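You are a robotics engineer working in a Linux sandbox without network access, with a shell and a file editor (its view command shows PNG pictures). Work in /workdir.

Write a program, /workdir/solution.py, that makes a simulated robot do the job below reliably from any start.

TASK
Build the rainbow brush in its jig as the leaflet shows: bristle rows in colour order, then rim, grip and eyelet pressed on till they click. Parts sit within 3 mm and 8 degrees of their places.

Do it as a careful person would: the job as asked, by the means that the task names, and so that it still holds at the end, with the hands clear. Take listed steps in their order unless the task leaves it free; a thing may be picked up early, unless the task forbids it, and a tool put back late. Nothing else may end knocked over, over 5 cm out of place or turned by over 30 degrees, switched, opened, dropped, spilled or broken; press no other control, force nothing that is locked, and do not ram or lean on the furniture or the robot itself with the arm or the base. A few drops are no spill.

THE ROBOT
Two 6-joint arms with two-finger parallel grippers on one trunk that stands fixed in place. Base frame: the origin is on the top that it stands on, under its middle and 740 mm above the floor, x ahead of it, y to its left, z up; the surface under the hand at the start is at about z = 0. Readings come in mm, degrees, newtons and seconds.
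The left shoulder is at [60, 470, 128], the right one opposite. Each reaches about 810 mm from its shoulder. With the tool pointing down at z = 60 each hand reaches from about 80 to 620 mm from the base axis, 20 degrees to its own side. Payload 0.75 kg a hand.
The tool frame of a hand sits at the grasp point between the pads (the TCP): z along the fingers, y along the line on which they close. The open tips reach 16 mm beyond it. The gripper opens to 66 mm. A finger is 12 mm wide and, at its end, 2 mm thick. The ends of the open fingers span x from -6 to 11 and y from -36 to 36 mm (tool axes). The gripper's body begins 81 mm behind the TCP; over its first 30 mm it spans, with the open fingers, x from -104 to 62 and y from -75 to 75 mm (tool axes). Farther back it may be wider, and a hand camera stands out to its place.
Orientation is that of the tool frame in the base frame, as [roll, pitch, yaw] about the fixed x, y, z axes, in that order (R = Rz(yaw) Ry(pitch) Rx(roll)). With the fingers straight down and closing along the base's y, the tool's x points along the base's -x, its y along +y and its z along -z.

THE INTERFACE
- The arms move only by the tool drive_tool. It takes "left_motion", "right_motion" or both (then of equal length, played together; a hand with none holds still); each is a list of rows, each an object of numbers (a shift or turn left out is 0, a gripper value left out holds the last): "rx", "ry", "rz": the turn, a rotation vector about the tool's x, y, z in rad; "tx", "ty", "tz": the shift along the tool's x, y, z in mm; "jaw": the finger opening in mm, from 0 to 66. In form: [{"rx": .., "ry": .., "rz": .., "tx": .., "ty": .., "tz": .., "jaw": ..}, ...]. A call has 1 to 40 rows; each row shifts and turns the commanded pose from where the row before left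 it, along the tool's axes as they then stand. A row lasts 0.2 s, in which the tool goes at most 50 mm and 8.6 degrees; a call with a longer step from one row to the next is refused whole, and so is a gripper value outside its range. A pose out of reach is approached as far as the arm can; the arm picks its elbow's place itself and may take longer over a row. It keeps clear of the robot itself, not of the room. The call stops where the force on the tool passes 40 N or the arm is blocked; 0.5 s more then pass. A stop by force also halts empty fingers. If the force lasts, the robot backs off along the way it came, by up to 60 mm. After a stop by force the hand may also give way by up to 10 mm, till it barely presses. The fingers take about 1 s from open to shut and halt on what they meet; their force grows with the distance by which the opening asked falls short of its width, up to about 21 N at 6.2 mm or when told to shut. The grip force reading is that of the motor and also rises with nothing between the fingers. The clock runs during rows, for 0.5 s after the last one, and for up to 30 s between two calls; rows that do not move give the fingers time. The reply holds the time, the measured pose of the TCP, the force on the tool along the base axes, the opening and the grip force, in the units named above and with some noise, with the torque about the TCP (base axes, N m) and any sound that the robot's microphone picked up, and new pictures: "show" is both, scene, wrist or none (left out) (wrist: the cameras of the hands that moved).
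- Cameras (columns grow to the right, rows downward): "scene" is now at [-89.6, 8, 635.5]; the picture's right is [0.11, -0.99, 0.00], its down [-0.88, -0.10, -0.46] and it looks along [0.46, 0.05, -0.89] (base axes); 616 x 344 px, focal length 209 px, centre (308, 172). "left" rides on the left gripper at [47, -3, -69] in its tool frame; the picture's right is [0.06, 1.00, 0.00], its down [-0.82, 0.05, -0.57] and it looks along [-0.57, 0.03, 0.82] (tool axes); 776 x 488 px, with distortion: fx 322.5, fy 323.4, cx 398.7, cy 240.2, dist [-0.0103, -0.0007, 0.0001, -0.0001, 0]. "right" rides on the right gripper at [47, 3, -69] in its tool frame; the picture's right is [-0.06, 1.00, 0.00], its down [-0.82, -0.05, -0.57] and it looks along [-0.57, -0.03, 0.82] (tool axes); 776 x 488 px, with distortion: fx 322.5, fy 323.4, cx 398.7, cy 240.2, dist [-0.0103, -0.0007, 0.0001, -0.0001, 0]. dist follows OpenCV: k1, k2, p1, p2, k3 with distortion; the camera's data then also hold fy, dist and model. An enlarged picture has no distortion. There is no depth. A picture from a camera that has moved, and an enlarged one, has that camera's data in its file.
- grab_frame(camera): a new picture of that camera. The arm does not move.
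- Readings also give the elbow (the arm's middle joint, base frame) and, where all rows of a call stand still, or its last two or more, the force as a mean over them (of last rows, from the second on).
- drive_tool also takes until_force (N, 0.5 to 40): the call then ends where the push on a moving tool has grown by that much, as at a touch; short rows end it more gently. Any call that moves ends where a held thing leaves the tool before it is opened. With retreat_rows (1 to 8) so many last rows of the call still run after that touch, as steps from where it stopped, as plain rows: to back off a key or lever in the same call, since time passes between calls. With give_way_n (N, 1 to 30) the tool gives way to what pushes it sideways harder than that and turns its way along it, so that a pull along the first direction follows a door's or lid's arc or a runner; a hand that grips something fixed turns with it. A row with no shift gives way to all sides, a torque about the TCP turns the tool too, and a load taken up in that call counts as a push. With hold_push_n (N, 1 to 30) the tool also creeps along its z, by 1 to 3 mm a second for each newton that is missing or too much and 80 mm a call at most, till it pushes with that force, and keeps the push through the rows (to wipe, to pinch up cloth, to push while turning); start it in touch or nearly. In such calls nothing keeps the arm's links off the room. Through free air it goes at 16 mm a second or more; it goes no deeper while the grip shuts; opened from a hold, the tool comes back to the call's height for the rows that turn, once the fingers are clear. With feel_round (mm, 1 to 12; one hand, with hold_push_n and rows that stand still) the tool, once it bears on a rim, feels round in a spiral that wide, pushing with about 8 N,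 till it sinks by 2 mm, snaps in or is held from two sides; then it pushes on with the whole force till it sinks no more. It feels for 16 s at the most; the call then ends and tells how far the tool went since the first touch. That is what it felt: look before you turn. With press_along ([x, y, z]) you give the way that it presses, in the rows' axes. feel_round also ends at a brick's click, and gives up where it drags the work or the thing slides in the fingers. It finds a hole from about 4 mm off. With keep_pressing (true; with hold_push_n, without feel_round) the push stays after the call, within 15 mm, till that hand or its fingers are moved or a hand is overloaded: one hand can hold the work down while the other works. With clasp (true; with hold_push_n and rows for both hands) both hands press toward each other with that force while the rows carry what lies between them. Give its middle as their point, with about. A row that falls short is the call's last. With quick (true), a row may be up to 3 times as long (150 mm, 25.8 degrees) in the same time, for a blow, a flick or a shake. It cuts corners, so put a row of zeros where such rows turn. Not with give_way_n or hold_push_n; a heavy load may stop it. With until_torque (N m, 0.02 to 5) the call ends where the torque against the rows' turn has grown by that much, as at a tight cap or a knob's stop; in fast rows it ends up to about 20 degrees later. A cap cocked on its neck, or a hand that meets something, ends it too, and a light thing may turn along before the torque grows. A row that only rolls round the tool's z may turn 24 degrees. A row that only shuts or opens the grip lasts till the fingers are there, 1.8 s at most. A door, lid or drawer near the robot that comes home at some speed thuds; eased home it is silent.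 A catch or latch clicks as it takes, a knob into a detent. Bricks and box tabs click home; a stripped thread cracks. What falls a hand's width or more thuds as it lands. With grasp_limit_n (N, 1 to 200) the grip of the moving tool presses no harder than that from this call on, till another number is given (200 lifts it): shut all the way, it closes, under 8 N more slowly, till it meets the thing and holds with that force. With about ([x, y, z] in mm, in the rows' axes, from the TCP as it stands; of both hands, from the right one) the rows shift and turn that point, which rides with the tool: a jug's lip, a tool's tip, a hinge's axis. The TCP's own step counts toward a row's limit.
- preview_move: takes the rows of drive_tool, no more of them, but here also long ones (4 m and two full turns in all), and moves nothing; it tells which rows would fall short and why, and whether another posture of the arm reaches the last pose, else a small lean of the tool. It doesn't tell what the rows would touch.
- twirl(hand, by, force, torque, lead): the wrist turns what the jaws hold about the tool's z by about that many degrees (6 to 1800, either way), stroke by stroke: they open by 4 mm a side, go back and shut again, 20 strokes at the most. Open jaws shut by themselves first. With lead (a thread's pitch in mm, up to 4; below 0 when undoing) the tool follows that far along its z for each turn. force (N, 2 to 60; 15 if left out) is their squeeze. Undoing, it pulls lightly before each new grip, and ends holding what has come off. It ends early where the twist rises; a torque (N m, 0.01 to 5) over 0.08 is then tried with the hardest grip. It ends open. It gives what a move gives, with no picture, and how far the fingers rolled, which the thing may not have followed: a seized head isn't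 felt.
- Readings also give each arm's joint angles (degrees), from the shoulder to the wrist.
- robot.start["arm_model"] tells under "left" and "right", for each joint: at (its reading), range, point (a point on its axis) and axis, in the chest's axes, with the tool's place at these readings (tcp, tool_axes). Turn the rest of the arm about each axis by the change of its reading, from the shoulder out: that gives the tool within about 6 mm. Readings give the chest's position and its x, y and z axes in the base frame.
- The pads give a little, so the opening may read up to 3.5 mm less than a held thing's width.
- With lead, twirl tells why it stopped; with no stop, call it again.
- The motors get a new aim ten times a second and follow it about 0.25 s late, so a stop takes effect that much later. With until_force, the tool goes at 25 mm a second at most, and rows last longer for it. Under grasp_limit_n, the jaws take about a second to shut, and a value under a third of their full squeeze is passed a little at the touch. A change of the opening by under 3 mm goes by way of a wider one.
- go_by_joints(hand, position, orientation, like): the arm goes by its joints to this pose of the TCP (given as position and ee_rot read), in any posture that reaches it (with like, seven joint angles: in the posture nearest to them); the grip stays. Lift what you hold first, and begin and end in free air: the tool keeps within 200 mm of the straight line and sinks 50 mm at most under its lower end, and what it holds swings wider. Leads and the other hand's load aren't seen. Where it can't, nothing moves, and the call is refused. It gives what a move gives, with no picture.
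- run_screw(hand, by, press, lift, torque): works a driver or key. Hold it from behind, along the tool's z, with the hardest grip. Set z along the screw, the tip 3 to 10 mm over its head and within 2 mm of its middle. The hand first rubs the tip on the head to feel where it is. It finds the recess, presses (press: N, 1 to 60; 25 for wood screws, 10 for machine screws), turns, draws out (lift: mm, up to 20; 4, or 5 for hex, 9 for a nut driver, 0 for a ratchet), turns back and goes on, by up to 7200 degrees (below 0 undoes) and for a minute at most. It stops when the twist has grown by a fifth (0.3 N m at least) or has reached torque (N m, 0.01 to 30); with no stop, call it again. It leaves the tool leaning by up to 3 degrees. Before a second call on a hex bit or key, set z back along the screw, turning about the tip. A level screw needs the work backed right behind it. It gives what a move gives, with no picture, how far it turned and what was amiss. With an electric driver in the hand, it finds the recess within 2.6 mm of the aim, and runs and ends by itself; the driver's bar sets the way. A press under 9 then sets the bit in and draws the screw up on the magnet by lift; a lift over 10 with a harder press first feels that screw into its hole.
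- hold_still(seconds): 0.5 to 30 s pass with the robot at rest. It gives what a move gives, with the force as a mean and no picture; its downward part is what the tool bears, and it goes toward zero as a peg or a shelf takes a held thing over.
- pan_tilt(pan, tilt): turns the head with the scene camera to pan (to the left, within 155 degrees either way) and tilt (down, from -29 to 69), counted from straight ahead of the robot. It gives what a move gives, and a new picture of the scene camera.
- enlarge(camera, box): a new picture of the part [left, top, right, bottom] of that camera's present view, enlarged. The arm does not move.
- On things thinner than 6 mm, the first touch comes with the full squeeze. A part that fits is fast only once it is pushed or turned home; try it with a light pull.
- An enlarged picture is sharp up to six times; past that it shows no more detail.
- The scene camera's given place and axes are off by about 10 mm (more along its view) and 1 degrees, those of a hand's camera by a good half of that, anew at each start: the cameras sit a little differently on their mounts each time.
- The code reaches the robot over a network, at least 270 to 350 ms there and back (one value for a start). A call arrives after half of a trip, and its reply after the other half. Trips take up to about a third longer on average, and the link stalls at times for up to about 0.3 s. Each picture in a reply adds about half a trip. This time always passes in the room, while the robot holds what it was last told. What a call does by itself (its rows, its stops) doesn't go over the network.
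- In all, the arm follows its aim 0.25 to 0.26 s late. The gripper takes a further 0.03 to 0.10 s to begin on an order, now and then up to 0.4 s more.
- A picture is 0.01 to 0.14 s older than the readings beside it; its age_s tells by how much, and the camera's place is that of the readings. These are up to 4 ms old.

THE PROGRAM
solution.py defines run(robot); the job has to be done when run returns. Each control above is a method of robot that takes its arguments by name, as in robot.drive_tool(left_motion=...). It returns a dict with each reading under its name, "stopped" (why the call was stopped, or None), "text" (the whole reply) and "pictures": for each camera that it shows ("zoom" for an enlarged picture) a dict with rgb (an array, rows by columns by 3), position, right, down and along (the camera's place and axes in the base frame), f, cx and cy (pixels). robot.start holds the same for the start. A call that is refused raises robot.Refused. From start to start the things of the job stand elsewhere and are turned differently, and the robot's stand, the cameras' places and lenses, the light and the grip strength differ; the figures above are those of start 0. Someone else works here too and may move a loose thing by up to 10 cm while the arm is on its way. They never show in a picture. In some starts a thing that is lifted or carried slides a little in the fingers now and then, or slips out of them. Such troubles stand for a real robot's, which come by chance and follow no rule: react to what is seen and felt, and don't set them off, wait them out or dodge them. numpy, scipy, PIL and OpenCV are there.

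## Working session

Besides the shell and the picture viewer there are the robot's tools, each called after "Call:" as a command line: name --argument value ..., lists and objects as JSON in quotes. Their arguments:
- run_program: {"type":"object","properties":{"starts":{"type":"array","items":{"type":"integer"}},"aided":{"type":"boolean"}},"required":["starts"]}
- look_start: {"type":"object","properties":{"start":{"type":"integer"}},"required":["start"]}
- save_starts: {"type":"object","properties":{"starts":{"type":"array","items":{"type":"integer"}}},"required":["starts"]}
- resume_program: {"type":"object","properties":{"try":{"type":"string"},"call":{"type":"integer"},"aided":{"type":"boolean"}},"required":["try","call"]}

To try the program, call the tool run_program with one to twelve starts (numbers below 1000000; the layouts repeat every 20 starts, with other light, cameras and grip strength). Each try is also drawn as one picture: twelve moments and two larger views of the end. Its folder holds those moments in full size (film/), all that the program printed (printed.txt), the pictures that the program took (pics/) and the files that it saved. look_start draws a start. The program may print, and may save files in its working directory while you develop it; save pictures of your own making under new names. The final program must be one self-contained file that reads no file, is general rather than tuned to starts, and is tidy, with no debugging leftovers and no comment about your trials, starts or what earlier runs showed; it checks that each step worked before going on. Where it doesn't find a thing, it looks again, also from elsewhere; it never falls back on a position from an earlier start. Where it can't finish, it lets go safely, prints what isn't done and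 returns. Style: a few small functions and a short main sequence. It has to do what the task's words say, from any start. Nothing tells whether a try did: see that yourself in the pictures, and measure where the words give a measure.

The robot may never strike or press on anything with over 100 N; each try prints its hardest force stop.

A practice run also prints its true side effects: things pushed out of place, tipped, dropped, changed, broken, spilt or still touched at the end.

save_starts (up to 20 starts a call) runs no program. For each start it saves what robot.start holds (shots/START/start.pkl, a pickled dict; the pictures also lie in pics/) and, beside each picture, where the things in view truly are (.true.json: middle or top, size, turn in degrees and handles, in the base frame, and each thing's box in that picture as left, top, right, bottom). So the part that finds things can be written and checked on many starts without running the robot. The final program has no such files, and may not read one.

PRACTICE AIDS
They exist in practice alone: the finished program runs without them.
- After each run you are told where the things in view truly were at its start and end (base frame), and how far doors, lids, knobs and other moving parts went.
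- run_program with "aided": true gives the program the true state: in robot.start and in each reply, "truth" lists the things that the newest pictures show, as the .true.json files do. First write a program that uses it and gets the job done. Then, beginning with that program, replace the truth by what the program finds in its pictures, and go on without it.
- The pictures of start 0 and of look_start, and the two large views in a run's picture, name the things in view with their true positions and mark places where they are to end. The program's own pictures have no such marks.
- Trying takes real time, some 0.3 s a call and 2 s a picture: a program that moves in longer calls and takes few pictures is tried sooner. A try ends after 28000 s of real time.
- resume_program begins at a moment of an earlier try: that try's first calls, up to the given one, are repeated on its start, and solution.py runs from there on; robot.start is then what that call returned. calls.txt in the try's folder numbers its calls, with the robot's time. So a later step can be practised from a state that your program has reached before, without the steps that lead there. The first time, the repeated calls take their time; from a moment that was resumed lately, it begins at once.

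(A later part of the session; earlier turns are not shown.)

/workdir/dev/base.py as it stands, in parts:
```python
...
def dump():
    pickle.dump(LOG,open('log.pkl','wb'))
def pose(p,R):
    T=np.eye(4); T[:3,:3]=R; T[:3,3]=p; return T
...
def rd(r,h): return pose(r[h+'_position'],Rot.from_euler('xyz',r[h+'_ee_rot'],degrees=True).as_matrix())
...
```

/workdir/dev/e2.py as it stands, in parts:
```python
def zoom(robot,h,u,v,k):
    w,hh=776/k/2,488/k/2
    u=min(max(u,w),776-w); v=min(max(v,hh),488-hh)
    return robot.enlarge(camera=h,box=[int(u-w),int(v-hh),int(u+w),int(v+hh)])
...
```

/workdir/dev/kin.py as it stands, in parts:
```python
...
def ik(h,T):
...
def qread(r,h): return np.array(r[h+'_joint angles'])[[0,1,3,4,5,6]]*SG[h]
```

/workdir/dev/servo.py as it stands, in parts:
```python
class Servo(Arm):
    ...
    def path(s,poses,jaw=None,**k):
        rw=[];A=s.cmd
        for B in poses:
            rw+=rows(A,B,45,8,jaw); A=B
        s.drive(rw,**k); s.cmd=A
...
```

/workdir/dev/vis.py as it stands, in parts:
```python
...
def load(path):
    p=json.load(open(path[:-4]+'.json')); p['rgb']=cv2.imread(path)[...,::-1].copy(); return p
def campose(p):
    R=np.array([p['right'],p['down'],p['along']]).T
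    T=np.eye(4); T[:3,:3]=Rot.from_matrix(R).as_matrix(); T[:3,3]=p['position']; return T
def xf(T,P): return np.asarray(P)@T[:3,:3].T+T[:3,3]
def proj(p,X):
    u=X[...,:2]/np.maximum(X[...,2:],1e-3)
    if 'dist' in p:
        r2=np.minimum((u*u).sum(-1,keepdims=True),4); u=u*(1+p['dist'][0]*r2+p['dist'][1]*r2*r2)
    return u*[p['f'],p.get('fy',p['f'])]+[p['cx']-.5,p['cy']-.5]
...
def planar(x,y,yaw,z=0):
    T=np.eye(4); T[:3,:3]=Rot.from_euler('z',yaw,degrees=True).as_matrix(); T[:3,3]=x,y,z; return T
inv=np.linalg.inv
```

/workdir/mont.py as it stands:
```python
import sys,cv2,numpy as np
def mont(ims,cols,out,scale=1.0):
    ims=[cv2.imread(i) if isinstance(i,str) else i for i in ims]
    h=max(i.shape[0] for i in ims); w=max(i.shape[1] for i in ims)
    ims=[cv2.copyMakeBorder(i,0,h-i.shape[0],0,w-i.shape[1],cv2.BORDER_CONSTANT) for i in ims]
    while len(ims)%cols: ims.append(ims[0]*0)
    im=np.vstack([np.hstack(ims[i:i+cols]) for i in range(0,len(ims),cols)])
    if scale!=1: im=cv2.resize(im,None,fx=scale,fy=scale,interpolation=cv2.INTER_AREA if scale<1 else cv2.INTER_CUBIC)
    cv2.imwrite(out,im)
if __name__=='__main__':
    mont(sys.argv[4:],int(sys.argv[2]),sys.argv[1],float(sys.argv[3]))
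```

Call:
run_program --starts '[0]' --aided true

```text
start 0: the program crashed; ended at 353 s after 269 calls; force stops 0; side effects: none; picture: runs/007_start0/film.png
truly, at the start (base frame, mm): red bristle row middle [241.0, 36.0, 14.0], turned 180.0 degrees; orange bristle row middle [238.0, -242.0, 14.0], turned 178.0 degrees; yellow bristle row middle [276.0, 296.0, 14.0], turned 49.0 degrees; green bristle row middle [453.0, -212.0, 14.0], turned -57.0 degrees; teal bristle row middle [271.0, -27.0, 14.0], turned 146.0 degrees; blue bristle row middle [484.0, -405.0, 14.0], turned 165.0 degrees; purple bristle row middle [336.0, 206.0, 14.0], turned -51.0 degrees; brush rim middle [134.0, -335.0, 5.0], turned 134.0 degrees; handle grip middle [493.0, 150.0, 6.0], turned -155.0 degrees; hanging eyelet middle [341.0, -295.0, 7.0], turned 63.0 degrees; brush body middle [370.0, -86.0, 16.0], turned -90.0 degrees; leaflet middle [616.0, -133.0, 133.0], turned -96.0 degrees; eyelet stand middle [335.0, -400.0, 5.0], turned -90.0 degrees
truly, at the end (base frame, mm): red bristle row middle [241.0, 36.0, 14.0], turned 180.0 degrees; orange bristle row middle [238.0, -242.0, 14.0], turned 178.0 degrees; yellow bristle row middle [276.0, 296.0, 14.0], turned 49.0 degrees; green bristle row middle [453.0, -212.0, 14.0], turned -57.0 degrees; teal bristle row middle [271.0, -27.0, 14.0], turned 146.0 degrees; blue bristle row middle [484.0, -405.0, 14.0], turned 165.0 degrees; purple bristle row middle [336.0, 206.0, 14.0], turned -51.0 degrees; brush rim middle [134.0, -335.0, 5.0], turned 134.0 degrees; handle grip middle [493.0, 150.0, 6.0], turned -155.0 degrees; hanging eyelet middle [341.0, -295.0, 7.0], turned 63.0 degrees; eyelet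 stand middle [335.0, -400.0, 5.0], turned -90.0 degrees; brush body middle [370.0, -86.0, 16.0], turned -90.0 degrees
9  0.38  0.02 -0.1  -0.01]
rep 2 [-1.8 -1.1 -5.1 -0.4  0.4 -0.1] [ 0.06  0.36  0.47  0.02 -0.26  0.16]
rep 2 [-3.2 -0.5 -5.3 -0.4  0.4 -0.1] [ 0.24  0.28  0.64  0.02 -0.35  0.34]
rep 2 [-3.5 -0.5 -5.9 -0.4  0.4 -0.1] [ 0.27  0.29  0.75  0.02 -0.47  0.36]
rep 2 [-3.2  0.8 -6.5 -0.4  0.4 -0.1] [ 0.36  0.53  0.47  0.02 -0.44  0.45]
rep 5 [-3.4  0.6 -6.1 -0.4  0.4 -0.1] [ 0.36  0.46  0.52  0.02 -0.41  0.45]
rep 5 [-4.1  1.2 -6.6 -0.4  0.4 -0. ] [ 0.47  0.49  0.57  0.02 -0.49  0.47]
rep 5 [-4.4  0.9 -6.4 -0.4  0.4 -0.1] [ 0.48  0.4   0.68  0.03 -0.51  0.57]
rep 5 [-3.7  1.7 -6.7 -0.4  0.4 -0. ] [ 0.48  0.61  0.39  0.02 -0.44  0.47]
rep 5 [-4.6  1.8 -7.3 -0.4  0.4 -0. ] [ 0.57  0.56  0.6   0.03 -0.59  0.56]
rep 5 [-4.3  2.  -7.2 -0.4  0.4 -0.1] [ 0.56  0.61  0.49  0.03 -0.54  0.65]
rep 12 [-4.2  1.6 -7.3 -0.4  0.4 -0.1] [ 0.52  0.58  0.57  0.03 -0.58  0.61]
rep 12 [-5.1  1.1 -7.5 -0.4  0.4 -0. ] [ 0.56  0.42  0.87  0.03 -0.72  0.55]
rep 12 [-4.6  1.4 -6.5 -0.3  0.4 -0.1] [ 0.51  0.4   0.69  0.1  -0.6   0.57]
rep 12 [-4.7  1.2 -6.8 -0.4  0.4 -0.1] [ 0.53  0.43  0.71  0.03 -0.57  0.62]
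rep 12 [-4.5  1.1 -7.3 -0.3  0.4 -0.1] [ 0.47  0.43  0.8   0.1  -0.74  0.54]
rep 12 [-4.1  0.9 -7.1 -0.4  0.4 -0.1] [ 0.45  0.48  0.68  0.02 -0.6   0.54]
VIEWS 179
green bristle row 209
orange bristle row 226
hanging eyelet 243
brush rim 257
Traceback (most recent call last):
  File "solution.py", line 50, in run
    try: main(Rec(robot))
         ~~~~^^^^^^^^^^^^
  File "solution.py", line 148, in main
    a.goto(T); a.step(T); zoom(robot,'right',388,240,1.8 if n=='brush rim' else 3 if 'row' in n else 4)
               ~~~~~~^^^
  File "solution.py", line 92, in step
    s.path(P,**k)
    ~~~~~~^^^^^^^
  File "solution.py", line 87, in path
    s.drive(rw,**k); s.cmd=A
    ~~~~~~~^^^^^^^^
  File "solution.py", line 39, in drive
    s.r=s.robot.drive_tool(**{s.h+'_motion':rw},**k); return s.r
        ~~~~~~~~~~~~~~~~~~^^^^^^^^^^^^^^^^^^^^^^^^^^
  File "solution.py", line 9, in g
    r=f(**k); LOG.append((n,k,strip(r))); return r
Refused: the rows must be a list of 1 to 40 entries
```

```bash
cd /workdir; head -12 runs/007_start0/printed.txt;  P=runs/007_start0/pics; ls $P/*zoom.png | wc -l; ls $P/*zoom.png | xargs -n1 basename | tr '\n' ' '; python3 mont.py v/a.png 4 0.6 $(ls $P/*_zoom.png | sed -n '11,31p' | head -24); cat > dev/an3.py <<'EOF'
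import sys; sys.path.insert(0,'dev')
from base import *; from kin import *
np.set_printoptions(suppress=True,linewidth=200,precision=2)
L=pickle.load(open('runs/007_start0/log.pkl','rb'))
cmd=None
for i,(n,k,r) in enumerate(L):
    if n=='go_by_joints': cmd=pose(k['position'],Rot.from_euler('xyz',k['orientation'],degrees=True).as_matrix())
    elif n=='drive_tool':
        for w in k['right_motion']:
            cmd=cmd@pose([w.get(a,0) for a in ('tx','ty','tz')],Rot.from_rotvec([w.get(a,0) for a in ('rx','ry','rz')]).as_matrix())
    else: continue
    if i>255 or 143<=i<156: print(i,n,qread(r,'right'),qread(r,'right')-ik('right',cmd),r['right_force'],r['stopped'])
EOF
python3 dev/an3.py
```

```text
joint 0 1 [-0.09 -0.15 -0.24 -0.3  -0.39 -0.41 -0.45 -0.48 -0.47 -0.35 -0.42 -0.43 -0.32 -0.38 -0.35 -0.4 ]
joint 0 -1 [0.12 0.19 0.21 0.17 0.22 0.24 0.18 0.25 0.16 0.23 0.28 0.33 0.34 0.34 0.24 0.23]
joint 1 1 [0.52 0.43 0.4  0.32 0.3  0.27 0.2  0.4  0.35 0.25 0.22 0.17 0.27 0.2  0.12 0.11]
joint 1 -1 [1.15 1.22 1.27 1.34 1.34 1.4  1.46 1.49 1.52 1.56 1.6  1.69 1.7  1.81 1.64 1.72]
joint 2 1 [0.5  0.47 0.38 0.53 0.56 0.56 0.53 0.67 0.68 0.64 0.65 0.63 0.69 0.63 0.58 0.52]
joint 2 -1 [1.33 1.33 1.27 1.25 1.3  1.2  1.27 1.26 1.26 1.12 0.99 1.09 1.1  1.12 1.1  1.14]
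joint 4 1 [-0.04 -0.11 -0.19 -0.27  0.   -0.07 -0.14 -0.29 -0.37 -0.52 -0.65 -0.73  0.12  0.1   0.06  0.02]
joint 4 -1 [ 0.21 -0.32 -0.27 -0.21 -0.13 -0.06  0.01  0.09 -0.1  -0.03  0.05  0.14  0.21  0.32 -0.17 -0.02]
rep 2 [-0.8 -2.1 -3.5 -0.4  0.3 -0.1] [-0.08  0.19  0.41 -0.06 -0.11  0.04]
rep 2 [-0.8 -2.  -4.1 -0.4  0.4 -0.1] [-0.11  0.29  0.38  0.02 -0.1  -0.01]
rep 2 [-1.8 -1.1 -5.1 -0.4  0.4 -0.1] [ 0.06  0.36  0.47  0.02 -0.26  0.16]
rep 2 [-3.2 -0.5 -5.3 -0.4  0.4 -0.1] [ 0.24  0.28  0.64  0.02 -0.35  0.34]
27
214_zoom.png 217_zoom.png 221_zoom.png 224_zoom.png 227_zoom.png 231_zoom.png 234_zoom.png 237_zoom.png 241_zoom.png 244_zoom.png 249_zoom.png 253_zoom.png 256_zoom.png 259_zoom.png 263_zoom.png 268_zoom.png 271_zoom.png 275_zoom.png 278_zoom.png 281_zoom.png 287_zoom.png 290_zoom.png 293_zoom.png 296_zoom.png 302_zoom.png 305_zoom.png 309_zoom.png 143 drive_tool [ 46.5  23.   87.1  -0.1  72.3 -43.4] [ 0.43  1.54  1.65 -0.1  -0.79  0.53] [0.3, 0.1, -2.7] None
144 drive_tool [ 46.7  23.6  88.5  -0.1  68.5 -43.2] [-0.09  0.33  0.28 -0.1  -0.01  0.01] [0.4, 0.4, 2.1] None
145 drive_tool [ 46.6  23.4  86.8  -0.1  72.6 -43.4] [ 0.53  1.94  1.35 -0.1  -0.49  0.53] [0.2, 0.0, -2.6] None
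146 drive_tool [ 46.7  23.7  88.5   0.   68.4 -43.2] [-0.09  0.43  0.28 -0.   -0.11  0.01] [0.3, -0.3, 2.3] None
147 drive_tool [ 46.6  23.3  86.8   0.   72.6 -43.4] [ 0.53  1.84  1.35 -0.   -0.49  0.53] [-0.5, 1.0, -2.1] None
148 drive_tool [ 46.9  23.8  88.6   0.   68.3 -43.1] [ 0.11  0.53  0.38 -0.   -0.21  0.11] [1.0, 0.5, 2.3] None
149 drive_tool [ 46.7  23.4  86.8   0.   72.5 -43.2] [ 0.63  1.94  1.35 -0.   -0.59  0.73] [-0.4, 0.3, -2.6] None
150 drive_tool [ 47.   23.7  88.7   0.   68.2 -42.9] [ 0.21  0.43  0.48 -0.   -0.31  0.31] [1.4, -1.2, 2.4] None
151 drive_tool [ 46.8  23.3  87.    0.   72.3 -43.2] [ 0.73  1.84  1.55 -0.   -0.79  0.73] [0.9, -0.1, -2.9] None
152 drive_tool [ 47.1  23.7  88.9   0.   68.  -42.9] [ 0.31  0.43  0.68 -0.   -0.51  0.31] [1.1, 0.0, 2.5] None
153 drive_tool [ 46.9  23.3  87.2   0.   72.2 -43.1] [ 0.83  1.84  1.75 -0.   -0.89  0.83] [-1.0, -0.3, -2.5] None
154 drive_tool [ 47.1  23.9  88.6   0.   68.  -42.8] [ 0.31  0.63  0.38 -0.   -0.51  0.41] [0.5, -0.4, 1.9] None
155 drive_tool [ 47.1  23.2  87.2   0.   72.3 -42.9] [ 1.03  1.74  1.75 -0.   -0.79  1.03] [0.3, 0.4, -3.0] None
257 drive_tool [ 25.5  -2.6 113.9  -0.2  69.  -82.8] [ 0.02  1.5   1.08 -0.13 -0.31 -0.04] [-0.4, 0.4, -2.9] None
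258 go_by_joints [ 86.9 -41.8 143.9  -0.1  78.3  87.7] [-0.15  0.5   0.01 -0.1  -0.11 -0.35] [1.0, 2.8, 1.5] None
259 drive_tool [ 86.9 -41.1 147.7   0.   73.   87.7] [-0.21 -0.24 -0.81  0.04  1.51 -0.36] [0.3, 0.2, 1.5] None
260 drive_tool [ 86.9 -41.1 147.9   0.1  72.6  87.7] [-0.21 -0.24 -0.61  0.14  1.11 -0.36] [0.1, 1.7, 2.0] None
262 drive_tool [ 85.6 -44.  149.2   0.   73.8  77.4] [11.75  8.98 -4.58  0.04 -4.73 47.56] [-1.3, 4.0, 0.5] None
263 drive_tool [ 84.7 -38.2 147.    1.9  72.1  99.6] [10.85 14.78 -6.78  1.94 -6.43 69.76] [0.3, 3.1, 0.4] None
265 drive_tool [ 84.7 -38.2 147.1   2.   72.1  99.5] [ 45.98  18.32  -8.63   2.04  -7.66 173.35] [1.1, 3.3, 1.2] None
266 drive_tool [ 85.5 -37.4 146.8   1.9  71.8  98.3] [ 46.78  19.12  -8.93   1.94  -7.96 172.15] [0.0, 3.2, 2.0] None
268 drive_tool [ 85.2 -37.8 147.    1.9  71.8  98.1] [ 70.79  10.52  -5.45   2.65  -2.58 -77.98] [-1.0, 3.5, 1.3] None
```

View /workdir/v/a.png

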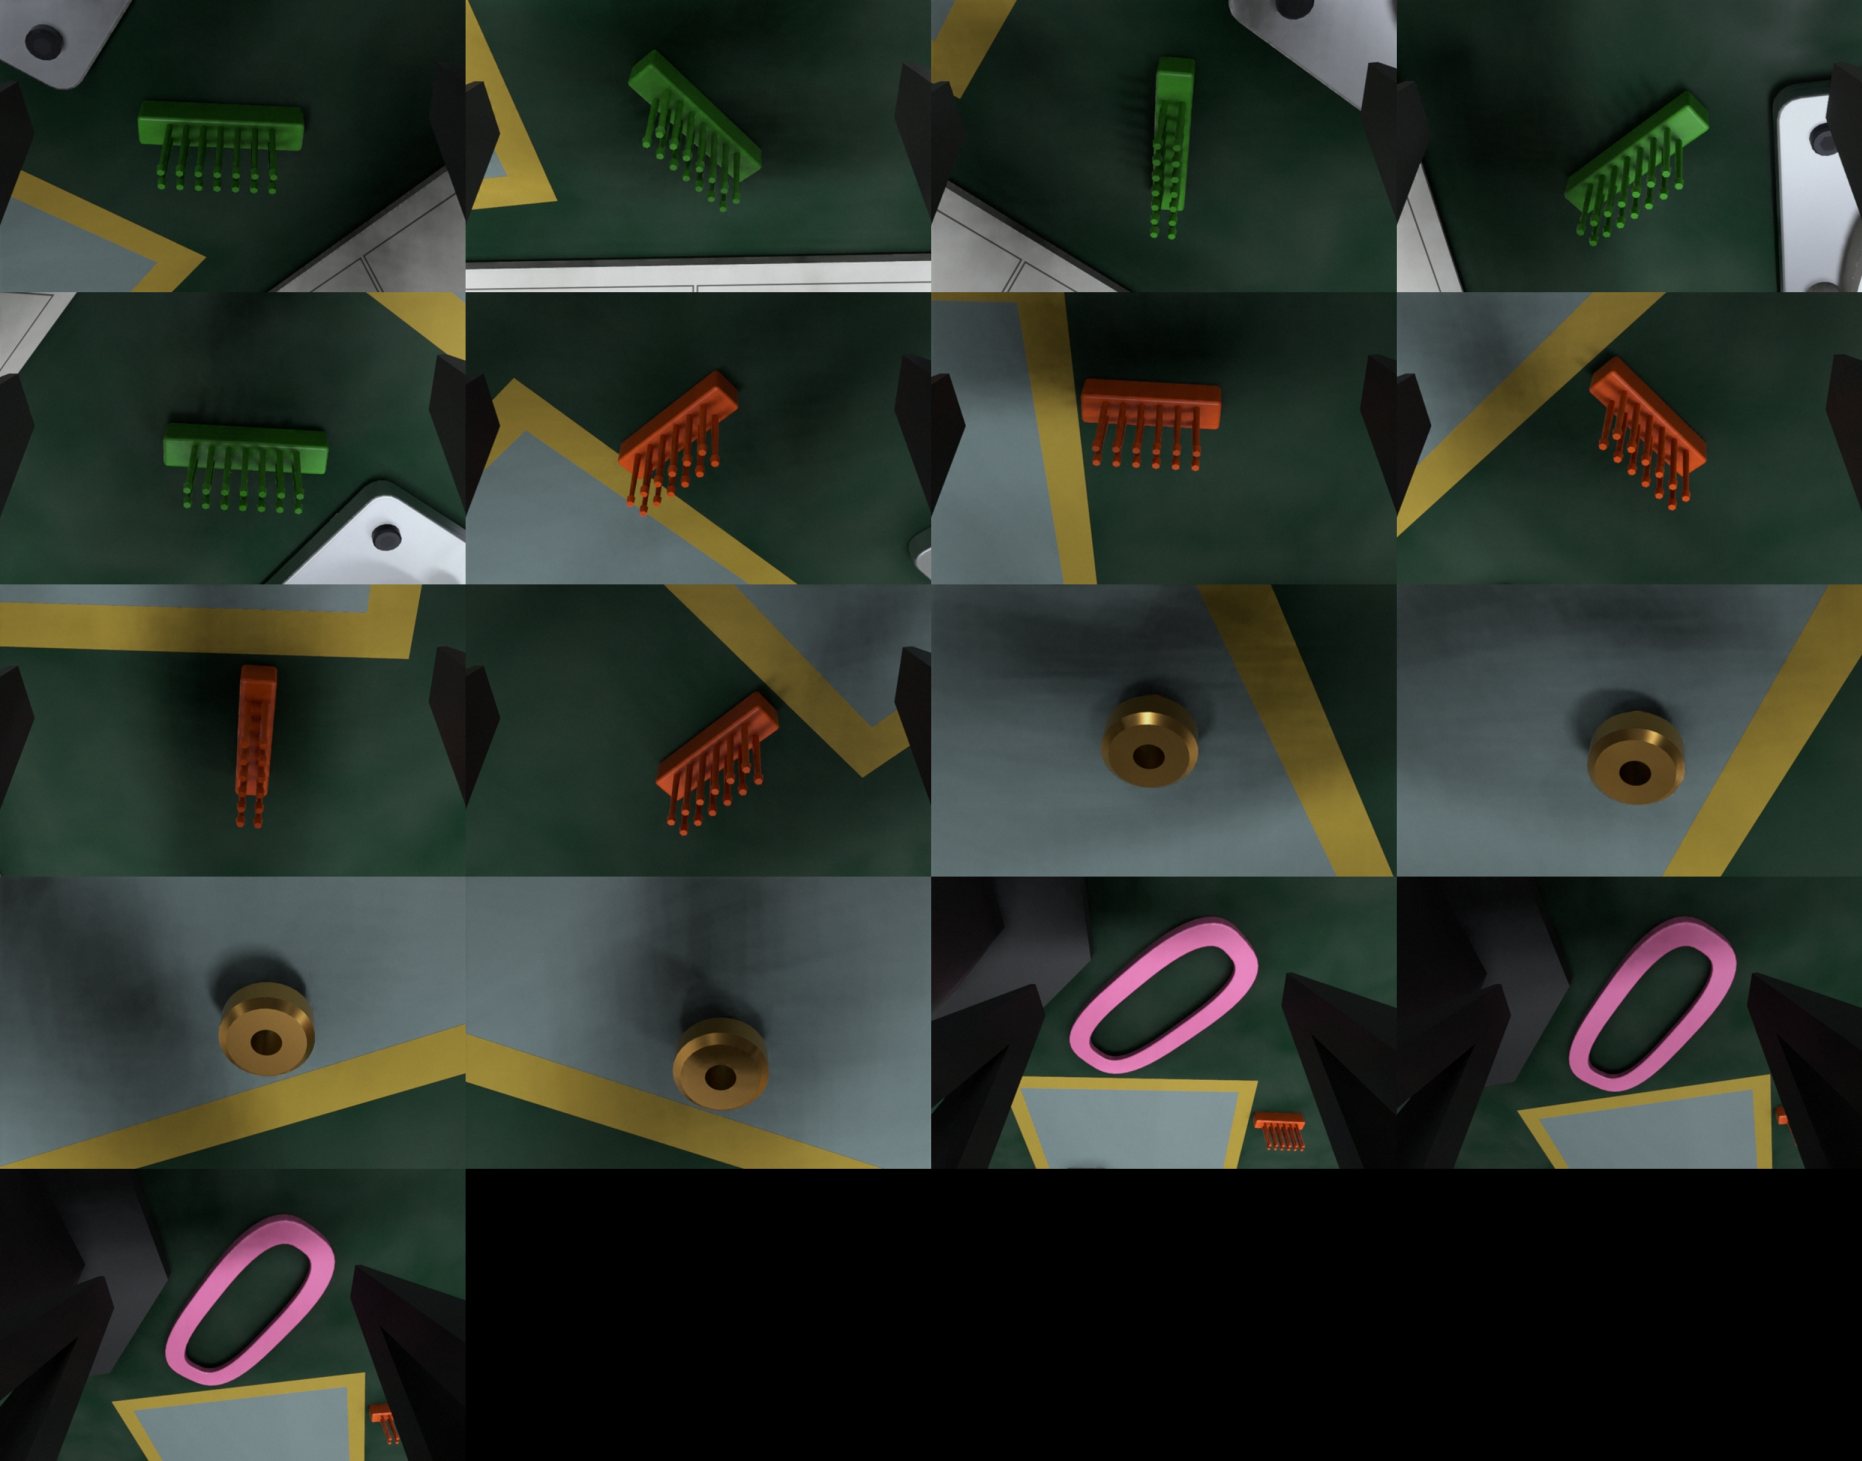

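```bash
cd /workdir; cat > dev/an3.py <<'EOF'
import sys; sys.path.insert(0,'dev')
from base import *; from kin import *
np.set_printoptions(suppress=True,linewidth=200,precision=2)
L=pickle.load(open('runs/007_start0/log.pkl','rb'))
def cmds(L,nt,nr,h='right'):
    out={}
    for i,(n,k,r) in enumerate(L):
        if n=='go_by_joints': cmd=pose(k['position'],Rot.from_euler('xyz',k['orientation'],degrees=True).as_matrix())
        elif n=='drive_tool':
            for w in k[h+'_motion']:
                cmd=cmd@pose([round(w.get(a,0),nt) for a in ('tx','ty','tz')],Rot.from_rotvec([round(w.get(a,0),nr) for a in ('rx','ry','rz')]).as_matrix())
        else: continue
        out[i]=ik(h,cmd)
    return out
for nt,nr in ((9,9),(1,9),(1,4),(1,3),(1,2),(2,3)):
    C=cmds(L,nt,nr); E=np.array([ik('right',rd(L[i][2],'right'))-C[i] for i in C if i<208])
    print(nt,nr,E.std(0))
C=cmds(L,1,3)
for i in list(range(38,140,1))[::2]+list(range(144,179,2)):
    q=ik('right',rd(L[i][2],'right')); print(i,q,q-C[i])
EOF
python3 dev/an3.py
```

```text
9 9 [0.36 0.48 0.57 0.11 0.39 0.37]
1 9 [0.2  0.47 0.37 0.1  0.21 0.19]
1 4 [0.2  0.47 0.37 0.11 0.21 0.2 ]
1 3 [0.21 0.48 0.44 0.12 0.26 0.21]
1 2 [nan nan nan nan nan nan]
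2 3 [0.34 0.53 0.71 0.12 0.43 0.38]
38 [ 46.77  23.26  88.03  -0.16  68.43 -43.27] [-0.02  0.55  0.41 -0.16 -0.06 -0.06]
40 [ 46.8   23.28  88.07  -0.23  68.45 -43.21] [ 0.01  0.43  0.42 -0.24 -0.04  0.  ]
42 [ 46.77  23.31  88.06  -0.16  68.5  -43.27] [-0.02  0.33  0.38 -0.17  0.   -0.06]
44 [ 46.76  23.4   88.03  -0.16  68.29 -43.28] [-0.03  0.28  0.33 -0.18 -0.2  -0.06]
46 [ 46.81  23.67  88.06   0.08  68.48 -43.22] [ 0.02  0.42  0.34  0.06 -0.02 -0.  ]
48 [ 46.76  23.66  88.14   0.15  68.2  -43.3 ] [-0.03  0.27  0.39  0.12 -0.3  -0.07]
50 [ 46.79  23.72  88.15   0.08  68.2  -43.24] [ 0.    0.19  0.38  0.04 -0.3  -0.01]
52 [ 46.77  23.89  88.24  -0.14  68.16 -43.28] [-0.02  0.23  0.44 -0.19 -0.34 -0.05]
54 [ 46.79  23.93  88.33  -0.14  68.02 -43.25] [ 0.01  0.14  0.51 -0.19 -0.48 -0.02]
56 [ 46.8   23.92  88.39  -0.14  68.12 -43.24] [ 0.    1.18  0.58 -0.15 -0.4  -0.04]
58 [ 46.79  23.91  88.37  -0.13  68.29 -43.25] [-0.03  1.32  0.55 -0.14 -0.21 -0.07]
60 [ 46.76  23.84  88.41  -0.05  68.53 -43.31] [-0.08  1.41  0.58 -0.05  0.05 -0.15]
62 [ 46.77  23.82  88.38   0.02  68.51 -43.34] [-0.09  1.55  0.53  0.03  0.05 -0.2 ]
64 [ 46.78  23.74  88.45   0.02  68.52 -43.33] [-0.1   1.63  0.59  0.03  0.07 -0.21]
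66 [ 46.81  23.68  88.46  -0.06  68.36 -43.27] [-0.09  1.73  0.59 -0.04 -0.08 -0.17]
68 [ 46.8   23.64  88.46  -0.06  68.4  -43.27] [-0.12  1.85  0.57 -0.04 -0.02 -0.2 ]
70 [ 46.81  23.44  88.35   0.08  68.42 -43.32] [-0.13  1.81  0.45  0.11  0.02 -0.27]
72 [ 46.84  23.41  88.34  -0.07  68.32 -43.13] [-0.11  1.38  0.41 -0.06 -0.06 -0.09]
74 [ 46.85  23.36  88.58  -0.07  68.27 -43.12] [-0.09  1.32  0.22 -0.07 -0.15 -0.06]
76 [ 46.82  23.36  88.6    0.01  68.32 -43.18] [-0.12  1.33  0.11  0.   -0.14 -0.12]
78 [ 46.84  23.31  88.92   0.01  68.2  -43.16] [-0.1   1.28  0.3   0.   -0.29 -0.1 ]
80 [ 46.85  23.25  89.03   0.01  68.14 -43.15] [-0.09  1.23  0.27 -0.   -0.38 -0.09]
82 [ 46.85  23.25  89.32   0.02  68.13 -43.15] [-0.09  1.24  0.42  0.   -0.42 -0.09]
84 [ 46.8   23.24  89.43   0.1   68.11 -43.24] [-0.15  1.23  0.39  0.07 -0.48 -0.18]
86 [ 46.86  23.25  89.61  -0.03  68.35 -43.12] [-0.09  1.25  0.44 -0.07 -0.27 -0.05]
88 [ 46.88  23.23  89.64  -0.11  68.41 -43.07] [-0.07  1.24  0.33 -0.15 -0.25 -0.  ]
90 [ 46.88  23.15  89.67  -0.03  68.53 -43.1 ] [-0.06  1.17  1.05 -0.09 -0.14 -0.02]
92 [ 46.84  23.14  89.55   0.04  68.58 -43.17] [-0.1   1.16  1.07 -0.01 -0.06 -0.09]
94 [ 46.88  23.16  89.33  -0.04  68.43 -43.1 ] [-0.05  1.16  0.99 -0.09 -0.18 -0.02]
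96 [ 46.86  23.12  89.14  -0.05  68.52 -43.12] [-0.08  1.12  0.94 -0.09 -0.06 -0.05]
98 [ 46.86  23.12  89.05   0.02  68.53 -43.15] [-0.08  1.11  0.99 -0.01 -0.01 -0.07]
100 [ 46.88  23.1   88.78   0.02  68.68 -43.13] [-0.06  1.08  0.85 -0.01  0.18 -0.05]
102 [ 46.91  23.08  88.61   0.08  68.52 -43.12] [-0.03  1.05  0.82  0.06  0.05 -0.05]
104 [ 46.87  23.09  88.5    0.16  68.7  -43.08] [-0.06  1.05  0.84  0.14  0.26 -0.01]
106 [ 46.88  23.06  88.38  -0.01  68.28 -43.11] [-0.05  1.01  0.86 -0.02 -0.12 -0.04]
108 [ 46.88  23.13  88.26  -0.    68.61 -43.12] [-0.05  1.09  0.34 -0.03  0.11 -0.03]
110 [ 46.88  23.15  88.21  -0.    68.64 -43.12] [-0.05  1.11  0.29 -0.04 -0.02 -0.03]
112 [ 46.88  23.12  88.25  -0.    68.63 -43.12] [-0.05  1.08  0.33 -0.04 -0.19 -0.03]
114 [ 46.87  23.05  88.41  -0.14  68.97 -43.08] [-0.05  1.01  0.5  -0.19 -0.02  0.02]
116 [ 46.84  23.03  88.44  -0.06  68.88 -43.13] [-0.08  0.99  0.53 -0.12 -0.26 -0.04]
118 [ 46.89  23.05  88.51  -0.06  68.79 -43.09] [-0.04  1.01  0.59 -0.12 -0.51  0.01]
120 [ 46.9   23.01  88.63  -0.06  68.72 -43.08] [-0.03  0.96  0.71 -0.13 -0.75  0.02]
122 [ 46.91  23.04  88.54  -0.11  69.7  -43.04] [-0.02  0.99  0.63 -0.18  0.06  0.05]
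124 [ 46.92  23.06  88.46  -0.11  69.75 -43.04] [-0.01  1.02  0.55 -0.18 -0.04  0.06]
126 [ 46.92  23.01  88.52  -0.03  69.67 -43.06] [-0.    0.99  0.57 -0.1   0.22  0.04]
128 [ 46.9   23.03  88.49   0.02  69.05 -43.1 ] [-0.02  1.01  0.53 -0.04 -0.24 -0.01]
130 [ 46.9   22.99  88.52   0.02  69.05 -43.1 ] [-0.02  0.98  0.56 -0.03 -0.08 -0.01]
132 [ 46.9   22.99  88.52   0.02  69.05 -43.1 ] [-0.02  0.98  0.56 -0.03  0.08 -0.01]
134 [ 46.92  23.    88.49  -0.14  68.8  -43.03] [-0.01  0.98  0.53 -0.18 -0.01  0.06]
136 [ 46.93  23.01  88.47  -0.14  68.8  -43.02] [ 0.    1.    0.51 -0.18  0.16  0.07]
138 [ 46.94  23.02  88.44  -0.14  68.83 -43.01] [ 0.01  1.    0.48 -0.17  0.35  0.07]
144 [ 46.71  23.46  88.64  -0.06  68.4  -43.17] [-0.3   0.36  0.01 -0.1   0.17 -0.17]
146 [ 46.68  23.55  88.6    0.02  68.41 -43.22] [-0.42  0.42 -0.06 -0.02  0.25 -0.31]
148 [ 46.85  23.62  88.7    0.02  68.25 -43.05] [-0.34  0.45 -0.   -0.02  0.16 -0.23]
150 [ 47.03  23.55  88.86   0.02  68.16 -42.87] [-0.25  0.33  0.13 -0.02  0.15 -0.14]
152 [ 47.06  23.55  88.98   0.02  68.04 -42.85] [-0.31  0.29  0.2  -0.02  0.11 -0.2 ]
154 [ 47.15  23.8   88.69   0.02  68.07 -42.76] [-0.31  0.5  -0.12 -0.02  0.22 -0.2 ]
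156 [ 47.15  23.72  88.74   0.02  68.1  -42.76] [-0.35  0.41 -0.08 -0.02  0.28 -0.24]
158 [ 47.26  23.75  88.79   0.02  68.02 -42.74] [-0.27  0.42 -0.04 -0.02  0.23 -0.26]
160 [ 47.27  23.66  88.9    0.03  68.   -42.64] [-0.3   0.31  0.05 -0.02  0.25 -0.19]
162 [ 47.27  23.87  88.62   0.02  68.07 -42.74] [-0.33  0.51 -0.25 -0.02  0.35 -0.32]
164 [ 47.36  23.82  88.82   0.03  67.92 -42.65] [-0.28  0.44 -0.05 -0.02  0.22 -0.27]
166 [ 47.35  23.88  88.71   0.03  67.97 -42.56] [-0.32  0.48 -0.18 -0.02  0.31 -0.21]
168 [ 47.31  23.84  88.79   0.03  67.93 -42.6 ] [-0.35  0.45 -0.1  -0.02  0.25 -0.24]
170 [ 47.35  23.69  89.09   0.03  67.79 -42.66] [-0.29  0.3   0.21 -0.02  0.09 -0.28]
172 [ 47.3   23.67  88.91   0.1   67.91 -42.64] [-0.32  0.29  0.04  0.06  0.2  -0.24]
174 [ 47.32  23.7   88.93   0.03  67.94 -42.59] [-0.28  0.33  0.06 -0.02  0.21 -0.17]
176 [ 47.26  23.7   89.03   0.1   67.77 -42.67] [-0.32  0.34  0.17  0.06  0.02 -0.24]
178 [ 47.24  23.75  88.9    0.02  67.91 -42.67] [-0.33  0.4   0.05 -0.02  0.16 -0.22]
```

```bash
cd /workdir; cat > dev/trk.py <<'EOF'
import numpy as np, cv2
from scipy.spatial.transform import Rotation as Rot
from vis import *
def oval(a,b,n,k=96,cx=0,cy=0):
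    t=np.arange(k)*2*np.pi/k; c,s=np.cos(t),np.sin(t)
    return np.c_[cx+a*np.sign(c)*abs(c)**(2/n),cy+b*np.sign(s)*abs(s)**(2/n)]
def loop(xy,z):
    P=np.c_[xy,np.full(len(xy),z)]; return P,np.roll(P,-1,0)-np.roll(P,1,0)
def line(a,b,z,k,trim=.06):
    t=np.linspace(trim,1-trim,k)[:,None]; a=np.r_[a,z]; b=np.r_[b,z]
    return a+(b-a)*t,np.tile(b-a,(k,1))
def rect(cx,w,l,z,kw,kl):
    c=[(cx-w/2,-l/2),(cx+w/2,-l/2),(cx+w/2,l/2),(cx-w/2,l/2)]
    E=[line(c[i],c[(i+1)%4],z,(kw,kl)[i%2],1.2/(w,l)[i%2]) for i in range(4)]
    return np.vstack([e[0] for e in E]),np.vstack([e[1] for e in E])
def frame(p,T,P,D):
    X=xf(T,P); uv=proj(p,X); t=proj(p,X+1e-2*(D/np.linalg.norm(D,axis=1,keepdims=True))@T[:3,:3].T)-uv
    t/=np.linalg.norm(t,axis=1,keepdims=True)+1e-12
    return X,uv,np.c_[-t[:,1],t[:,0]]
def profiles(img,uv,n,r):
    s=np.arange(-r-2,r+3,dtype=np.float32); t=np.c_[-n[:,1],n[:,0]]
    acc=0
    for o in (-1.2,0,1.2):
        m=((uv+o*t)[:,None]+s[None,:,None]*n[:,None]).astype(np.float32)
        acc=acc+cv2.remap(img,m[...,0],m[...,1],cv2.INTER_LINEAR,borderMode=cv2.BORDER_REPLICATE)
    return acc/3
def peaks(g,r,w=None):
    s=np.arange(g.shape[1])-(g.shape[1]-1)/2
    loc=(g[:,1:-1]>=g[:,:-2])&(g[:,1:-1]>=g[:,2:])
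    sc=np.where(loc,np.sqrt(np.maximum(g[:,1:-1],0))*np.exp(-.5*(s[1:-1]/(.8*r))**2),0)
    if w is not None: sc=sc*w[:,1:-1]
    i=sc.argmax(1)+1; k=np.arange(len(g)); a,b,c=g[k,i-1],g[k,i],g[k,i+1]
    d=s[i]+np.clip(.5*(a-c)/np.minimum(a-2*b+c,-1e-6),-.5,.5)
    return d,np.where(sc.max(1)>0,b,0)
def solve(p,T,P,uv,n,w,scale,prior=None):
    c=P.mean(0)
    for it in range(4):
        X=xf(T,P); r=((uv-proj(p,X))*n).sum(1)
        G=p['f']/X[:,2:]*np.c_[n,-(n*X[:,:2]).sum(1)/X[:,2]]
        C=xf(T,c); J=np.c_[G,np.cross(X-C,G)]
        W=w/(1+(r/scale)**2)**2/scale**2
        H=J.T@(J*W[:,None]); x=np.linalg.solve(H+np.diag([1/10**2]*3+[1/.1**2]*3),J.T@(W*r))
        R=Rot.from_rotvec(x[3:]).as_matrix(); U=np.eye(4); U[:3,:3]=R; U[:3,3]=C+x[:3]-R@C; T=U@T
    return T,r
JP=dict(hx=54,pitch=14,sw=9.6,l0=29.6,l1=37.6,l2=42.6,l3=44.6,a1=56,b1=25,n1=2.6,a2=62,b2=29,n2=2.6,zh=20,hw=13,px=-52,pl=60.6,pw=15.6,ex=-100,er=5.3,PL=137,PW=44,zp=8,ox=0,oy=0,sx=126,sy=33,sr=4,zs=11)
def jig_edges(m):
    E=[]
    def add(e,sign,tag,keep=None):
        P,D=e
        if keep is not None: k=keep(P); P,D=P[k],D[k]
        E.append((P,D,np.full(len(P),sign),np.full(len(P),tag)))
    for k in range(7): add(rect(m['hx']+m['pitch']*(k-3),m['sw'],m['l%d'%min(k,6-k)],24,5,18),1,k)
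    add(loop(oval(m['a1'],m['b1'],m['n1'],96,m['hx']),24),0,7)
    P,D=loop(oval(m['a2'],m['b2'],m['n2'],96,m['hx']),m['zh']); k=abs(np.arange(96)-48)>8; add((P[k],D[k]),0,8)
    for s in (1,-1): add(line((-105,s*m['hw']),(-8,s*m['hw']),m['zh'],30),0,9)
    add(rect(m['px'],m['pl'],m['pw'],m['zh'],24,7),1,10)
    add(loop(oval(m['er'],m['er'],2,24,m['ex']),m['zh']),1,11)
    P,D=rect(0,2*m['PL'],2*m['PW'],m['zp'],50,16); k=np.ones(len(P),bool); k[[0,49,50,65,66,115,116,131]]=False
    add((P[k]+[m['ox'],m['oy'],0],D[k]),-1,12)
    return [np.concatenate(a) for a in zip(*E)]
def logim(p):
    g=cv2.GaussianBlur(p['rgb'].astype(np.float32).mean(2),(0,0),.8); return np.sqrt(g+5)
def inside(p,uv,m=4):
    h,w=p['rgb'].shape[:2]; return (uv[:,0]>m)&(uv[:,0]<w-m)&(uv[:,1]>m)&(uv[:,1]<h-m)
def measure(p,img,T,P,D,S,r):
    X,uv,n=frame(p,T,P,D)
    pr=profiles(img,uv,n,r); g=pr[:,2:]-pr[:,:-2]
    g=np.where(S[:,None]==0,abs(g),g*S[:,None])
    d,st=peaks(g,r)
    w=inside(p,uv)*(X[:,2]>20)*np.clip((st-.08)/.25,0,1)
    return uv+d[:,None]*n,n,w
def coarse(p,img,T,P,D,S,R=70):
    im=cv2.resize(cv2.GaussianBlur(img,(0,0),2),None,fx=1/3,fy=1/3,interpolation=cv2.INTER_AREA)
    gx,gy=[np.pad(cv2.Sobel(im,-1,i,1-i,ksize=3)/8,200) for i in (1,0)]
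    best=(-1,)
    sh=np.arange(-R//3,R//3+1)
    for rot in (-5,-2.5,0,2.5,5):
        for sc in (.92,.96,1,1.04,1.08):
            U=planar(0,0,rot)@T; U[2,3]+=(sc-1)*p['depth']
            X,uv,n=frame(p,U,P,D); k=inside(p,uv,-40)&(X[:,2]>20); uv=((uv[k]+.5)/3-.5).round().astype(int)+200; n=n[k]
            iy=uv[:,1,None,None]+sh[None,:,None]; ix=uv[:,0,None,None]+sh[None,None,:]
            g=gx[iy,ix]*n[:,0,None,None]+gy[iy,ix]*n[:,1,None,None]
            g=np.where(S[k,None,None]==0,abs(g),g*S[k,None,None])
            s=np.clip(g,-.3,.3).sum(0); i,j=np.unravel_index(s.argmax(),s.shape)
            if s.max()>best[0]: best=(s.max(),U,sh[j]*3,sh[i]*3)
    _,U,du,dv=best
    X,uv,n=frame(p,U,P,D); k=inside(p,uv)&(X[:,2]>20)
    from scipy.optimize import least_squares
    def f(x): return (proj(p,X[k]@Rot.from_rotvec([x[0],x[1],0]).as_matrix().T)-uv[k]-[du,dv]).ravel()
    x=least_squares(f,[0,0]).x; V=np.eye(4); V[:3,:3]=Rot.from_rotvec([*x,0]).as_matrix()
    return V@U
def draw(p,T,P,w=None,k=1,im=None):
    if im is None: im=cv2.resize(p['rgb'][...,::-1],None,fx=k,fy=k,interpolation=cv2.INTER_CUBIC)
    X=xf(T,P)
    for i,(u,v) in enumerate((proj(p,X)+.5)*k-.5):
        if X[i,2]>10 and 0<=u<im.shape[1]-1 and 0<=v<im.shape[0]-1: cv2.circle(im,(int(u*16),int(v*16)),12,(0,0,255) if w is None or w[i]>.3 else (255,128,0),-1,cv2.LINE_AA,4)
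    return im
EOF
cat > dev/cal1.py <<'EOF'
import sys,glob,pickle; sys.path.insert(0,'dev'); sys.path.insert(0,'.')
from trk import *; from mont import mont
from scipy.optimize import least_squares
from scipy.sparse import lil_matrix
np.set_printoptions(suppress=True,linewidth=200,precision=2)
files=sorted(glob.glob('runs/007_start0/pics/*zoom.png'))[:10]+sorted(glob.glob('runs/005_start0/pics/*zoom.png'))
J=planar(370,-86,-90); m=dict(JP); V=[]
for f in files:
    p=load(f); img=logim(p); T0=inv(campose(p))@J; p['depth']=(p['position'][2]-22)/-p['along'][2]
    P,D,S,G=jig_edges(m)
    T=coarse(p,img,T0,P,D,S)
    for r in (12,12,8,6,4,3):
        uv,n,w=measure(p,img,T,P,D,S,r); T,res=solve(p,T,P,uv,n,w,r/3)
    V.append([p,img,T,T0])
    E=J@inv(T)@inv(campose(p)); print(f[-22:],(J@inv(T))[:3,3]-p['position'],Rot.from_matrix(E[:3,:3]).as_rotvec(degrees=True),(w*(abs(res)<1)).sum()/inside(p,uv).sum())
keys=[k for k in m if k not in('hx','pitch','sx','sy','sr','zs')]
for it in range(3):
    P,D,S,G=jig_edges(m); M=[measure(p,img,T,P,D,S,(5,3,3)[it]) for p,img,T,_ in V]
    def poses(x): 
        out=[]
        for i,v in enumerate(V):
            U=np.eye(4); y=x[len(keys)+6*i:][:6]; U[:3,:3]=Rot.from_rotvec(y[3:]/100).as_matrix(); U[:3,3]=y[:3]; out.append(U@v[2])
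        return out
    def f(x):
        P=jig_edges({**m,**dict(zip(keys,x))})[0]
        return np.concatenate([(((uv-proj(v[0],xf(T,P)))*n).sum(1)*w)[w>0] for v,T,(uv,n,w) in zip(V,poses(x),M)])
    x0=np.r_[[m[k] for k in keys],np.zeros(6*len(V))]
    s=least_squares(f,x0,loss='cauchy',f_scale=.5,max_nfev=12)
    m.update(zip(keys,s.x))
    for v,T in zip(V,poses(s.x)): v[2]=T
    print({k:round(float(v),2) for k,v in m.items()},np.median(abs(s.fun)))
pickle.dump((m,[(f,v[2]) for f,v in zip(files,V)]),open('dev/cal1.pkl','wb'))
P,D,S,G=jig_edges(m)
mont([draw(V[i][0],V[i][2],P) for i in (0,3,6,9)],2,'v/a.png')
EOF
python3 dev/cal1.py
```

```text
art0/pics/214_zoom.png [-1.08  0.2  -3.46] [-2.03 -2.52  6.03] 0.6404476286960423
art0/pics/217_zoom.png [-3.4   0.95 -4.56] [-2.28 -2.05  6.15] 0.6135827144741426
art0/pics/221_zoom.png [-2.43  3.86 -4.23] [-2.2  -0.45  5.99] 0.560910354752517
art0/pics/224_zoom.png [-1.27  7.75 -6.6 ] [-2.26 -0.29  5.28] 0.5881556760853736
art0/pics/227_zoom.png [-1.82  7.98 -6.36] [-1.67 -1.59  5.71] 0.6246263693057147
art0/pics/231_zoom.png [  0.52   6.72 -12.66] [-2.67 -0.45  3.97] 0.4341004290851443
art0/pics/234_zoom.png [-0.45  6.42 -9.85] [-2.28 -0.64  4.4 ] 0.48816446133924146
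art0/pics/237_zoom.png [-0.75  6.5  -8.31] [-3.05 -0.63  4.87] 0.3967302129509743
art0/pics/241_zoom.png [ 0.02  0.31 -3.37] [-1.77 -0.23  5.69] 0.561487090247018
art0/pics/244_zoom.png [-2.69  3.67 -8.32] [-1.95 -2.74  5.43] 0.5453885809419118
art0/pics/065_zoom.png [-1.68 -0.03 -3.72] [-1.54 -2.54  6.12] 0.6623449951637792
art0/pics/068_zoom.png [-1.91 -0.94 -3.62] [-1.53 -2.63  5.8 ] 0.6234284137992703
art0/pics/070_zoom.png [-9.08  1.21 -0.85] [-2.15 -3.44  5.49] 0.5328517711982526
art0/pics/073_zoom.png [-6.11  5.57 -4.65] [-4.96 -0.28  3.97] 0.5586067721422981
art0/pics/075_zoom.png [-5.75  2.74 -2.46] [-4.07 -5.12  6.53] 0.47496213868606924
art0/pics/078_zoom.png [-5.59  2.06 -0.25] [-2.17 -0.77  4.34] 0.668634911191147
art0/pics/080_zoom.png [ 6.03  1.7  -0.74] [-1.63  3.01  4.19] 0.6657349971302768
art0/pics/083_zoom.png [ 1.6   0.44 -2.95] [-1.35  3.45  4.33] 0.4443343081783938
art0/pics/086_zoom.png [ 1.79  0.43 -5.31] [-1.74  0.75  6.46] 0.3921401270026834
art0/pics/088_zoom.png [  5.87 -13.25   0.58] [-1.99  0.07  6.03] 0.26621153031480255
art0/pics/091_zoom.png [-20.73  -4.39  -9.89] [ 0.45 -8.89  5.63] 0.36339304779052733
art0/pics/093_zoom.png [-0.71  4.95 -6.33] [-2.23  1.94  5.92] 0.5461204528808593
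art0/pics/096_zoom.png [-1.85  6.04 -3.98] [-1.57  0.04  4.77] 0.44638820190952244
{'hx': 54.0, 'pitch': 14.0, 'sw': 9.78, 'l0': 29.76, 'l1': 37.81, 'l2': 42.83, 'l3': 44.84, 'a1': 55.85, 'b1': 24.28, 'n1': 2.99, 'a2': 61.92, 'b2': 28.98, 'n2': 2.99, 'zh': 20.05, 'hw': 12.95, 'px': -52.6, 'pl': 60.36, 'pw': 15.81, 'ex': -100.18, 'er': 5.25, 'PL': 139.23, 'PW': 45.47, 'zp': 8.51, 'ox': 0.75, 'oy': 0.15, 'sx': 126.0, 'sy': 33.0, 'sr': 4.0, 'zs': 11.0} 0.2287611582883542
{'hx': 54.0, 'pitch': 14.0, 'sw': 9.79, 'l0': 29.77, 'l1': 37.81, 'l2': 42.83, 'l3': 44.83, 'a1': 55.89, 'b1': 24.3, 'n1': 3.0, 'a2': 62.01, 'b2': 29.04, 'n2': 2.99, 'zh': 20.01, 'hw': 12.92, 'px': -52.95, 'pl': 60.85, 'pw': 15.88, 'ex': -100.93, 'er': 5.29, 'PL': 139.73, 'PW': 45.8, 'zp': 8.03, 'ox': -0.06, 'oy': 0.12, 'sx': 126.0, 'sy': 33.0, 'sr': 4.0, 'zs': 11.0} 0.1927404929912134
{'hx': 54.0, 'pitch': 14.0, 'sw': 9.79, 'l0': 29.76, 'l1': 37.8, 'l2': 42.81, 'l3': 44.8, 'a1': 55.89, 'b1': 24.3, 'n1': 3.0, 'a2': 62.02, 'b2': 29.04, 'n2': 2.99, 'zh': 19.99, 'hw': 12.86, 'px': -52.99, 'pl': 60.9, 'pw': 15.88, 'ex': -101.0, 'er': 5.3, 'PL': 139.87, 'PW': 45.85, 'zp': 7.91, 'ox': -0.09, 'oy': 0.12, 'sx': 126.0, 'sy': 33.0, 'sr': 4.0, 'zs': 11.0} 0.18602772988853716
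```

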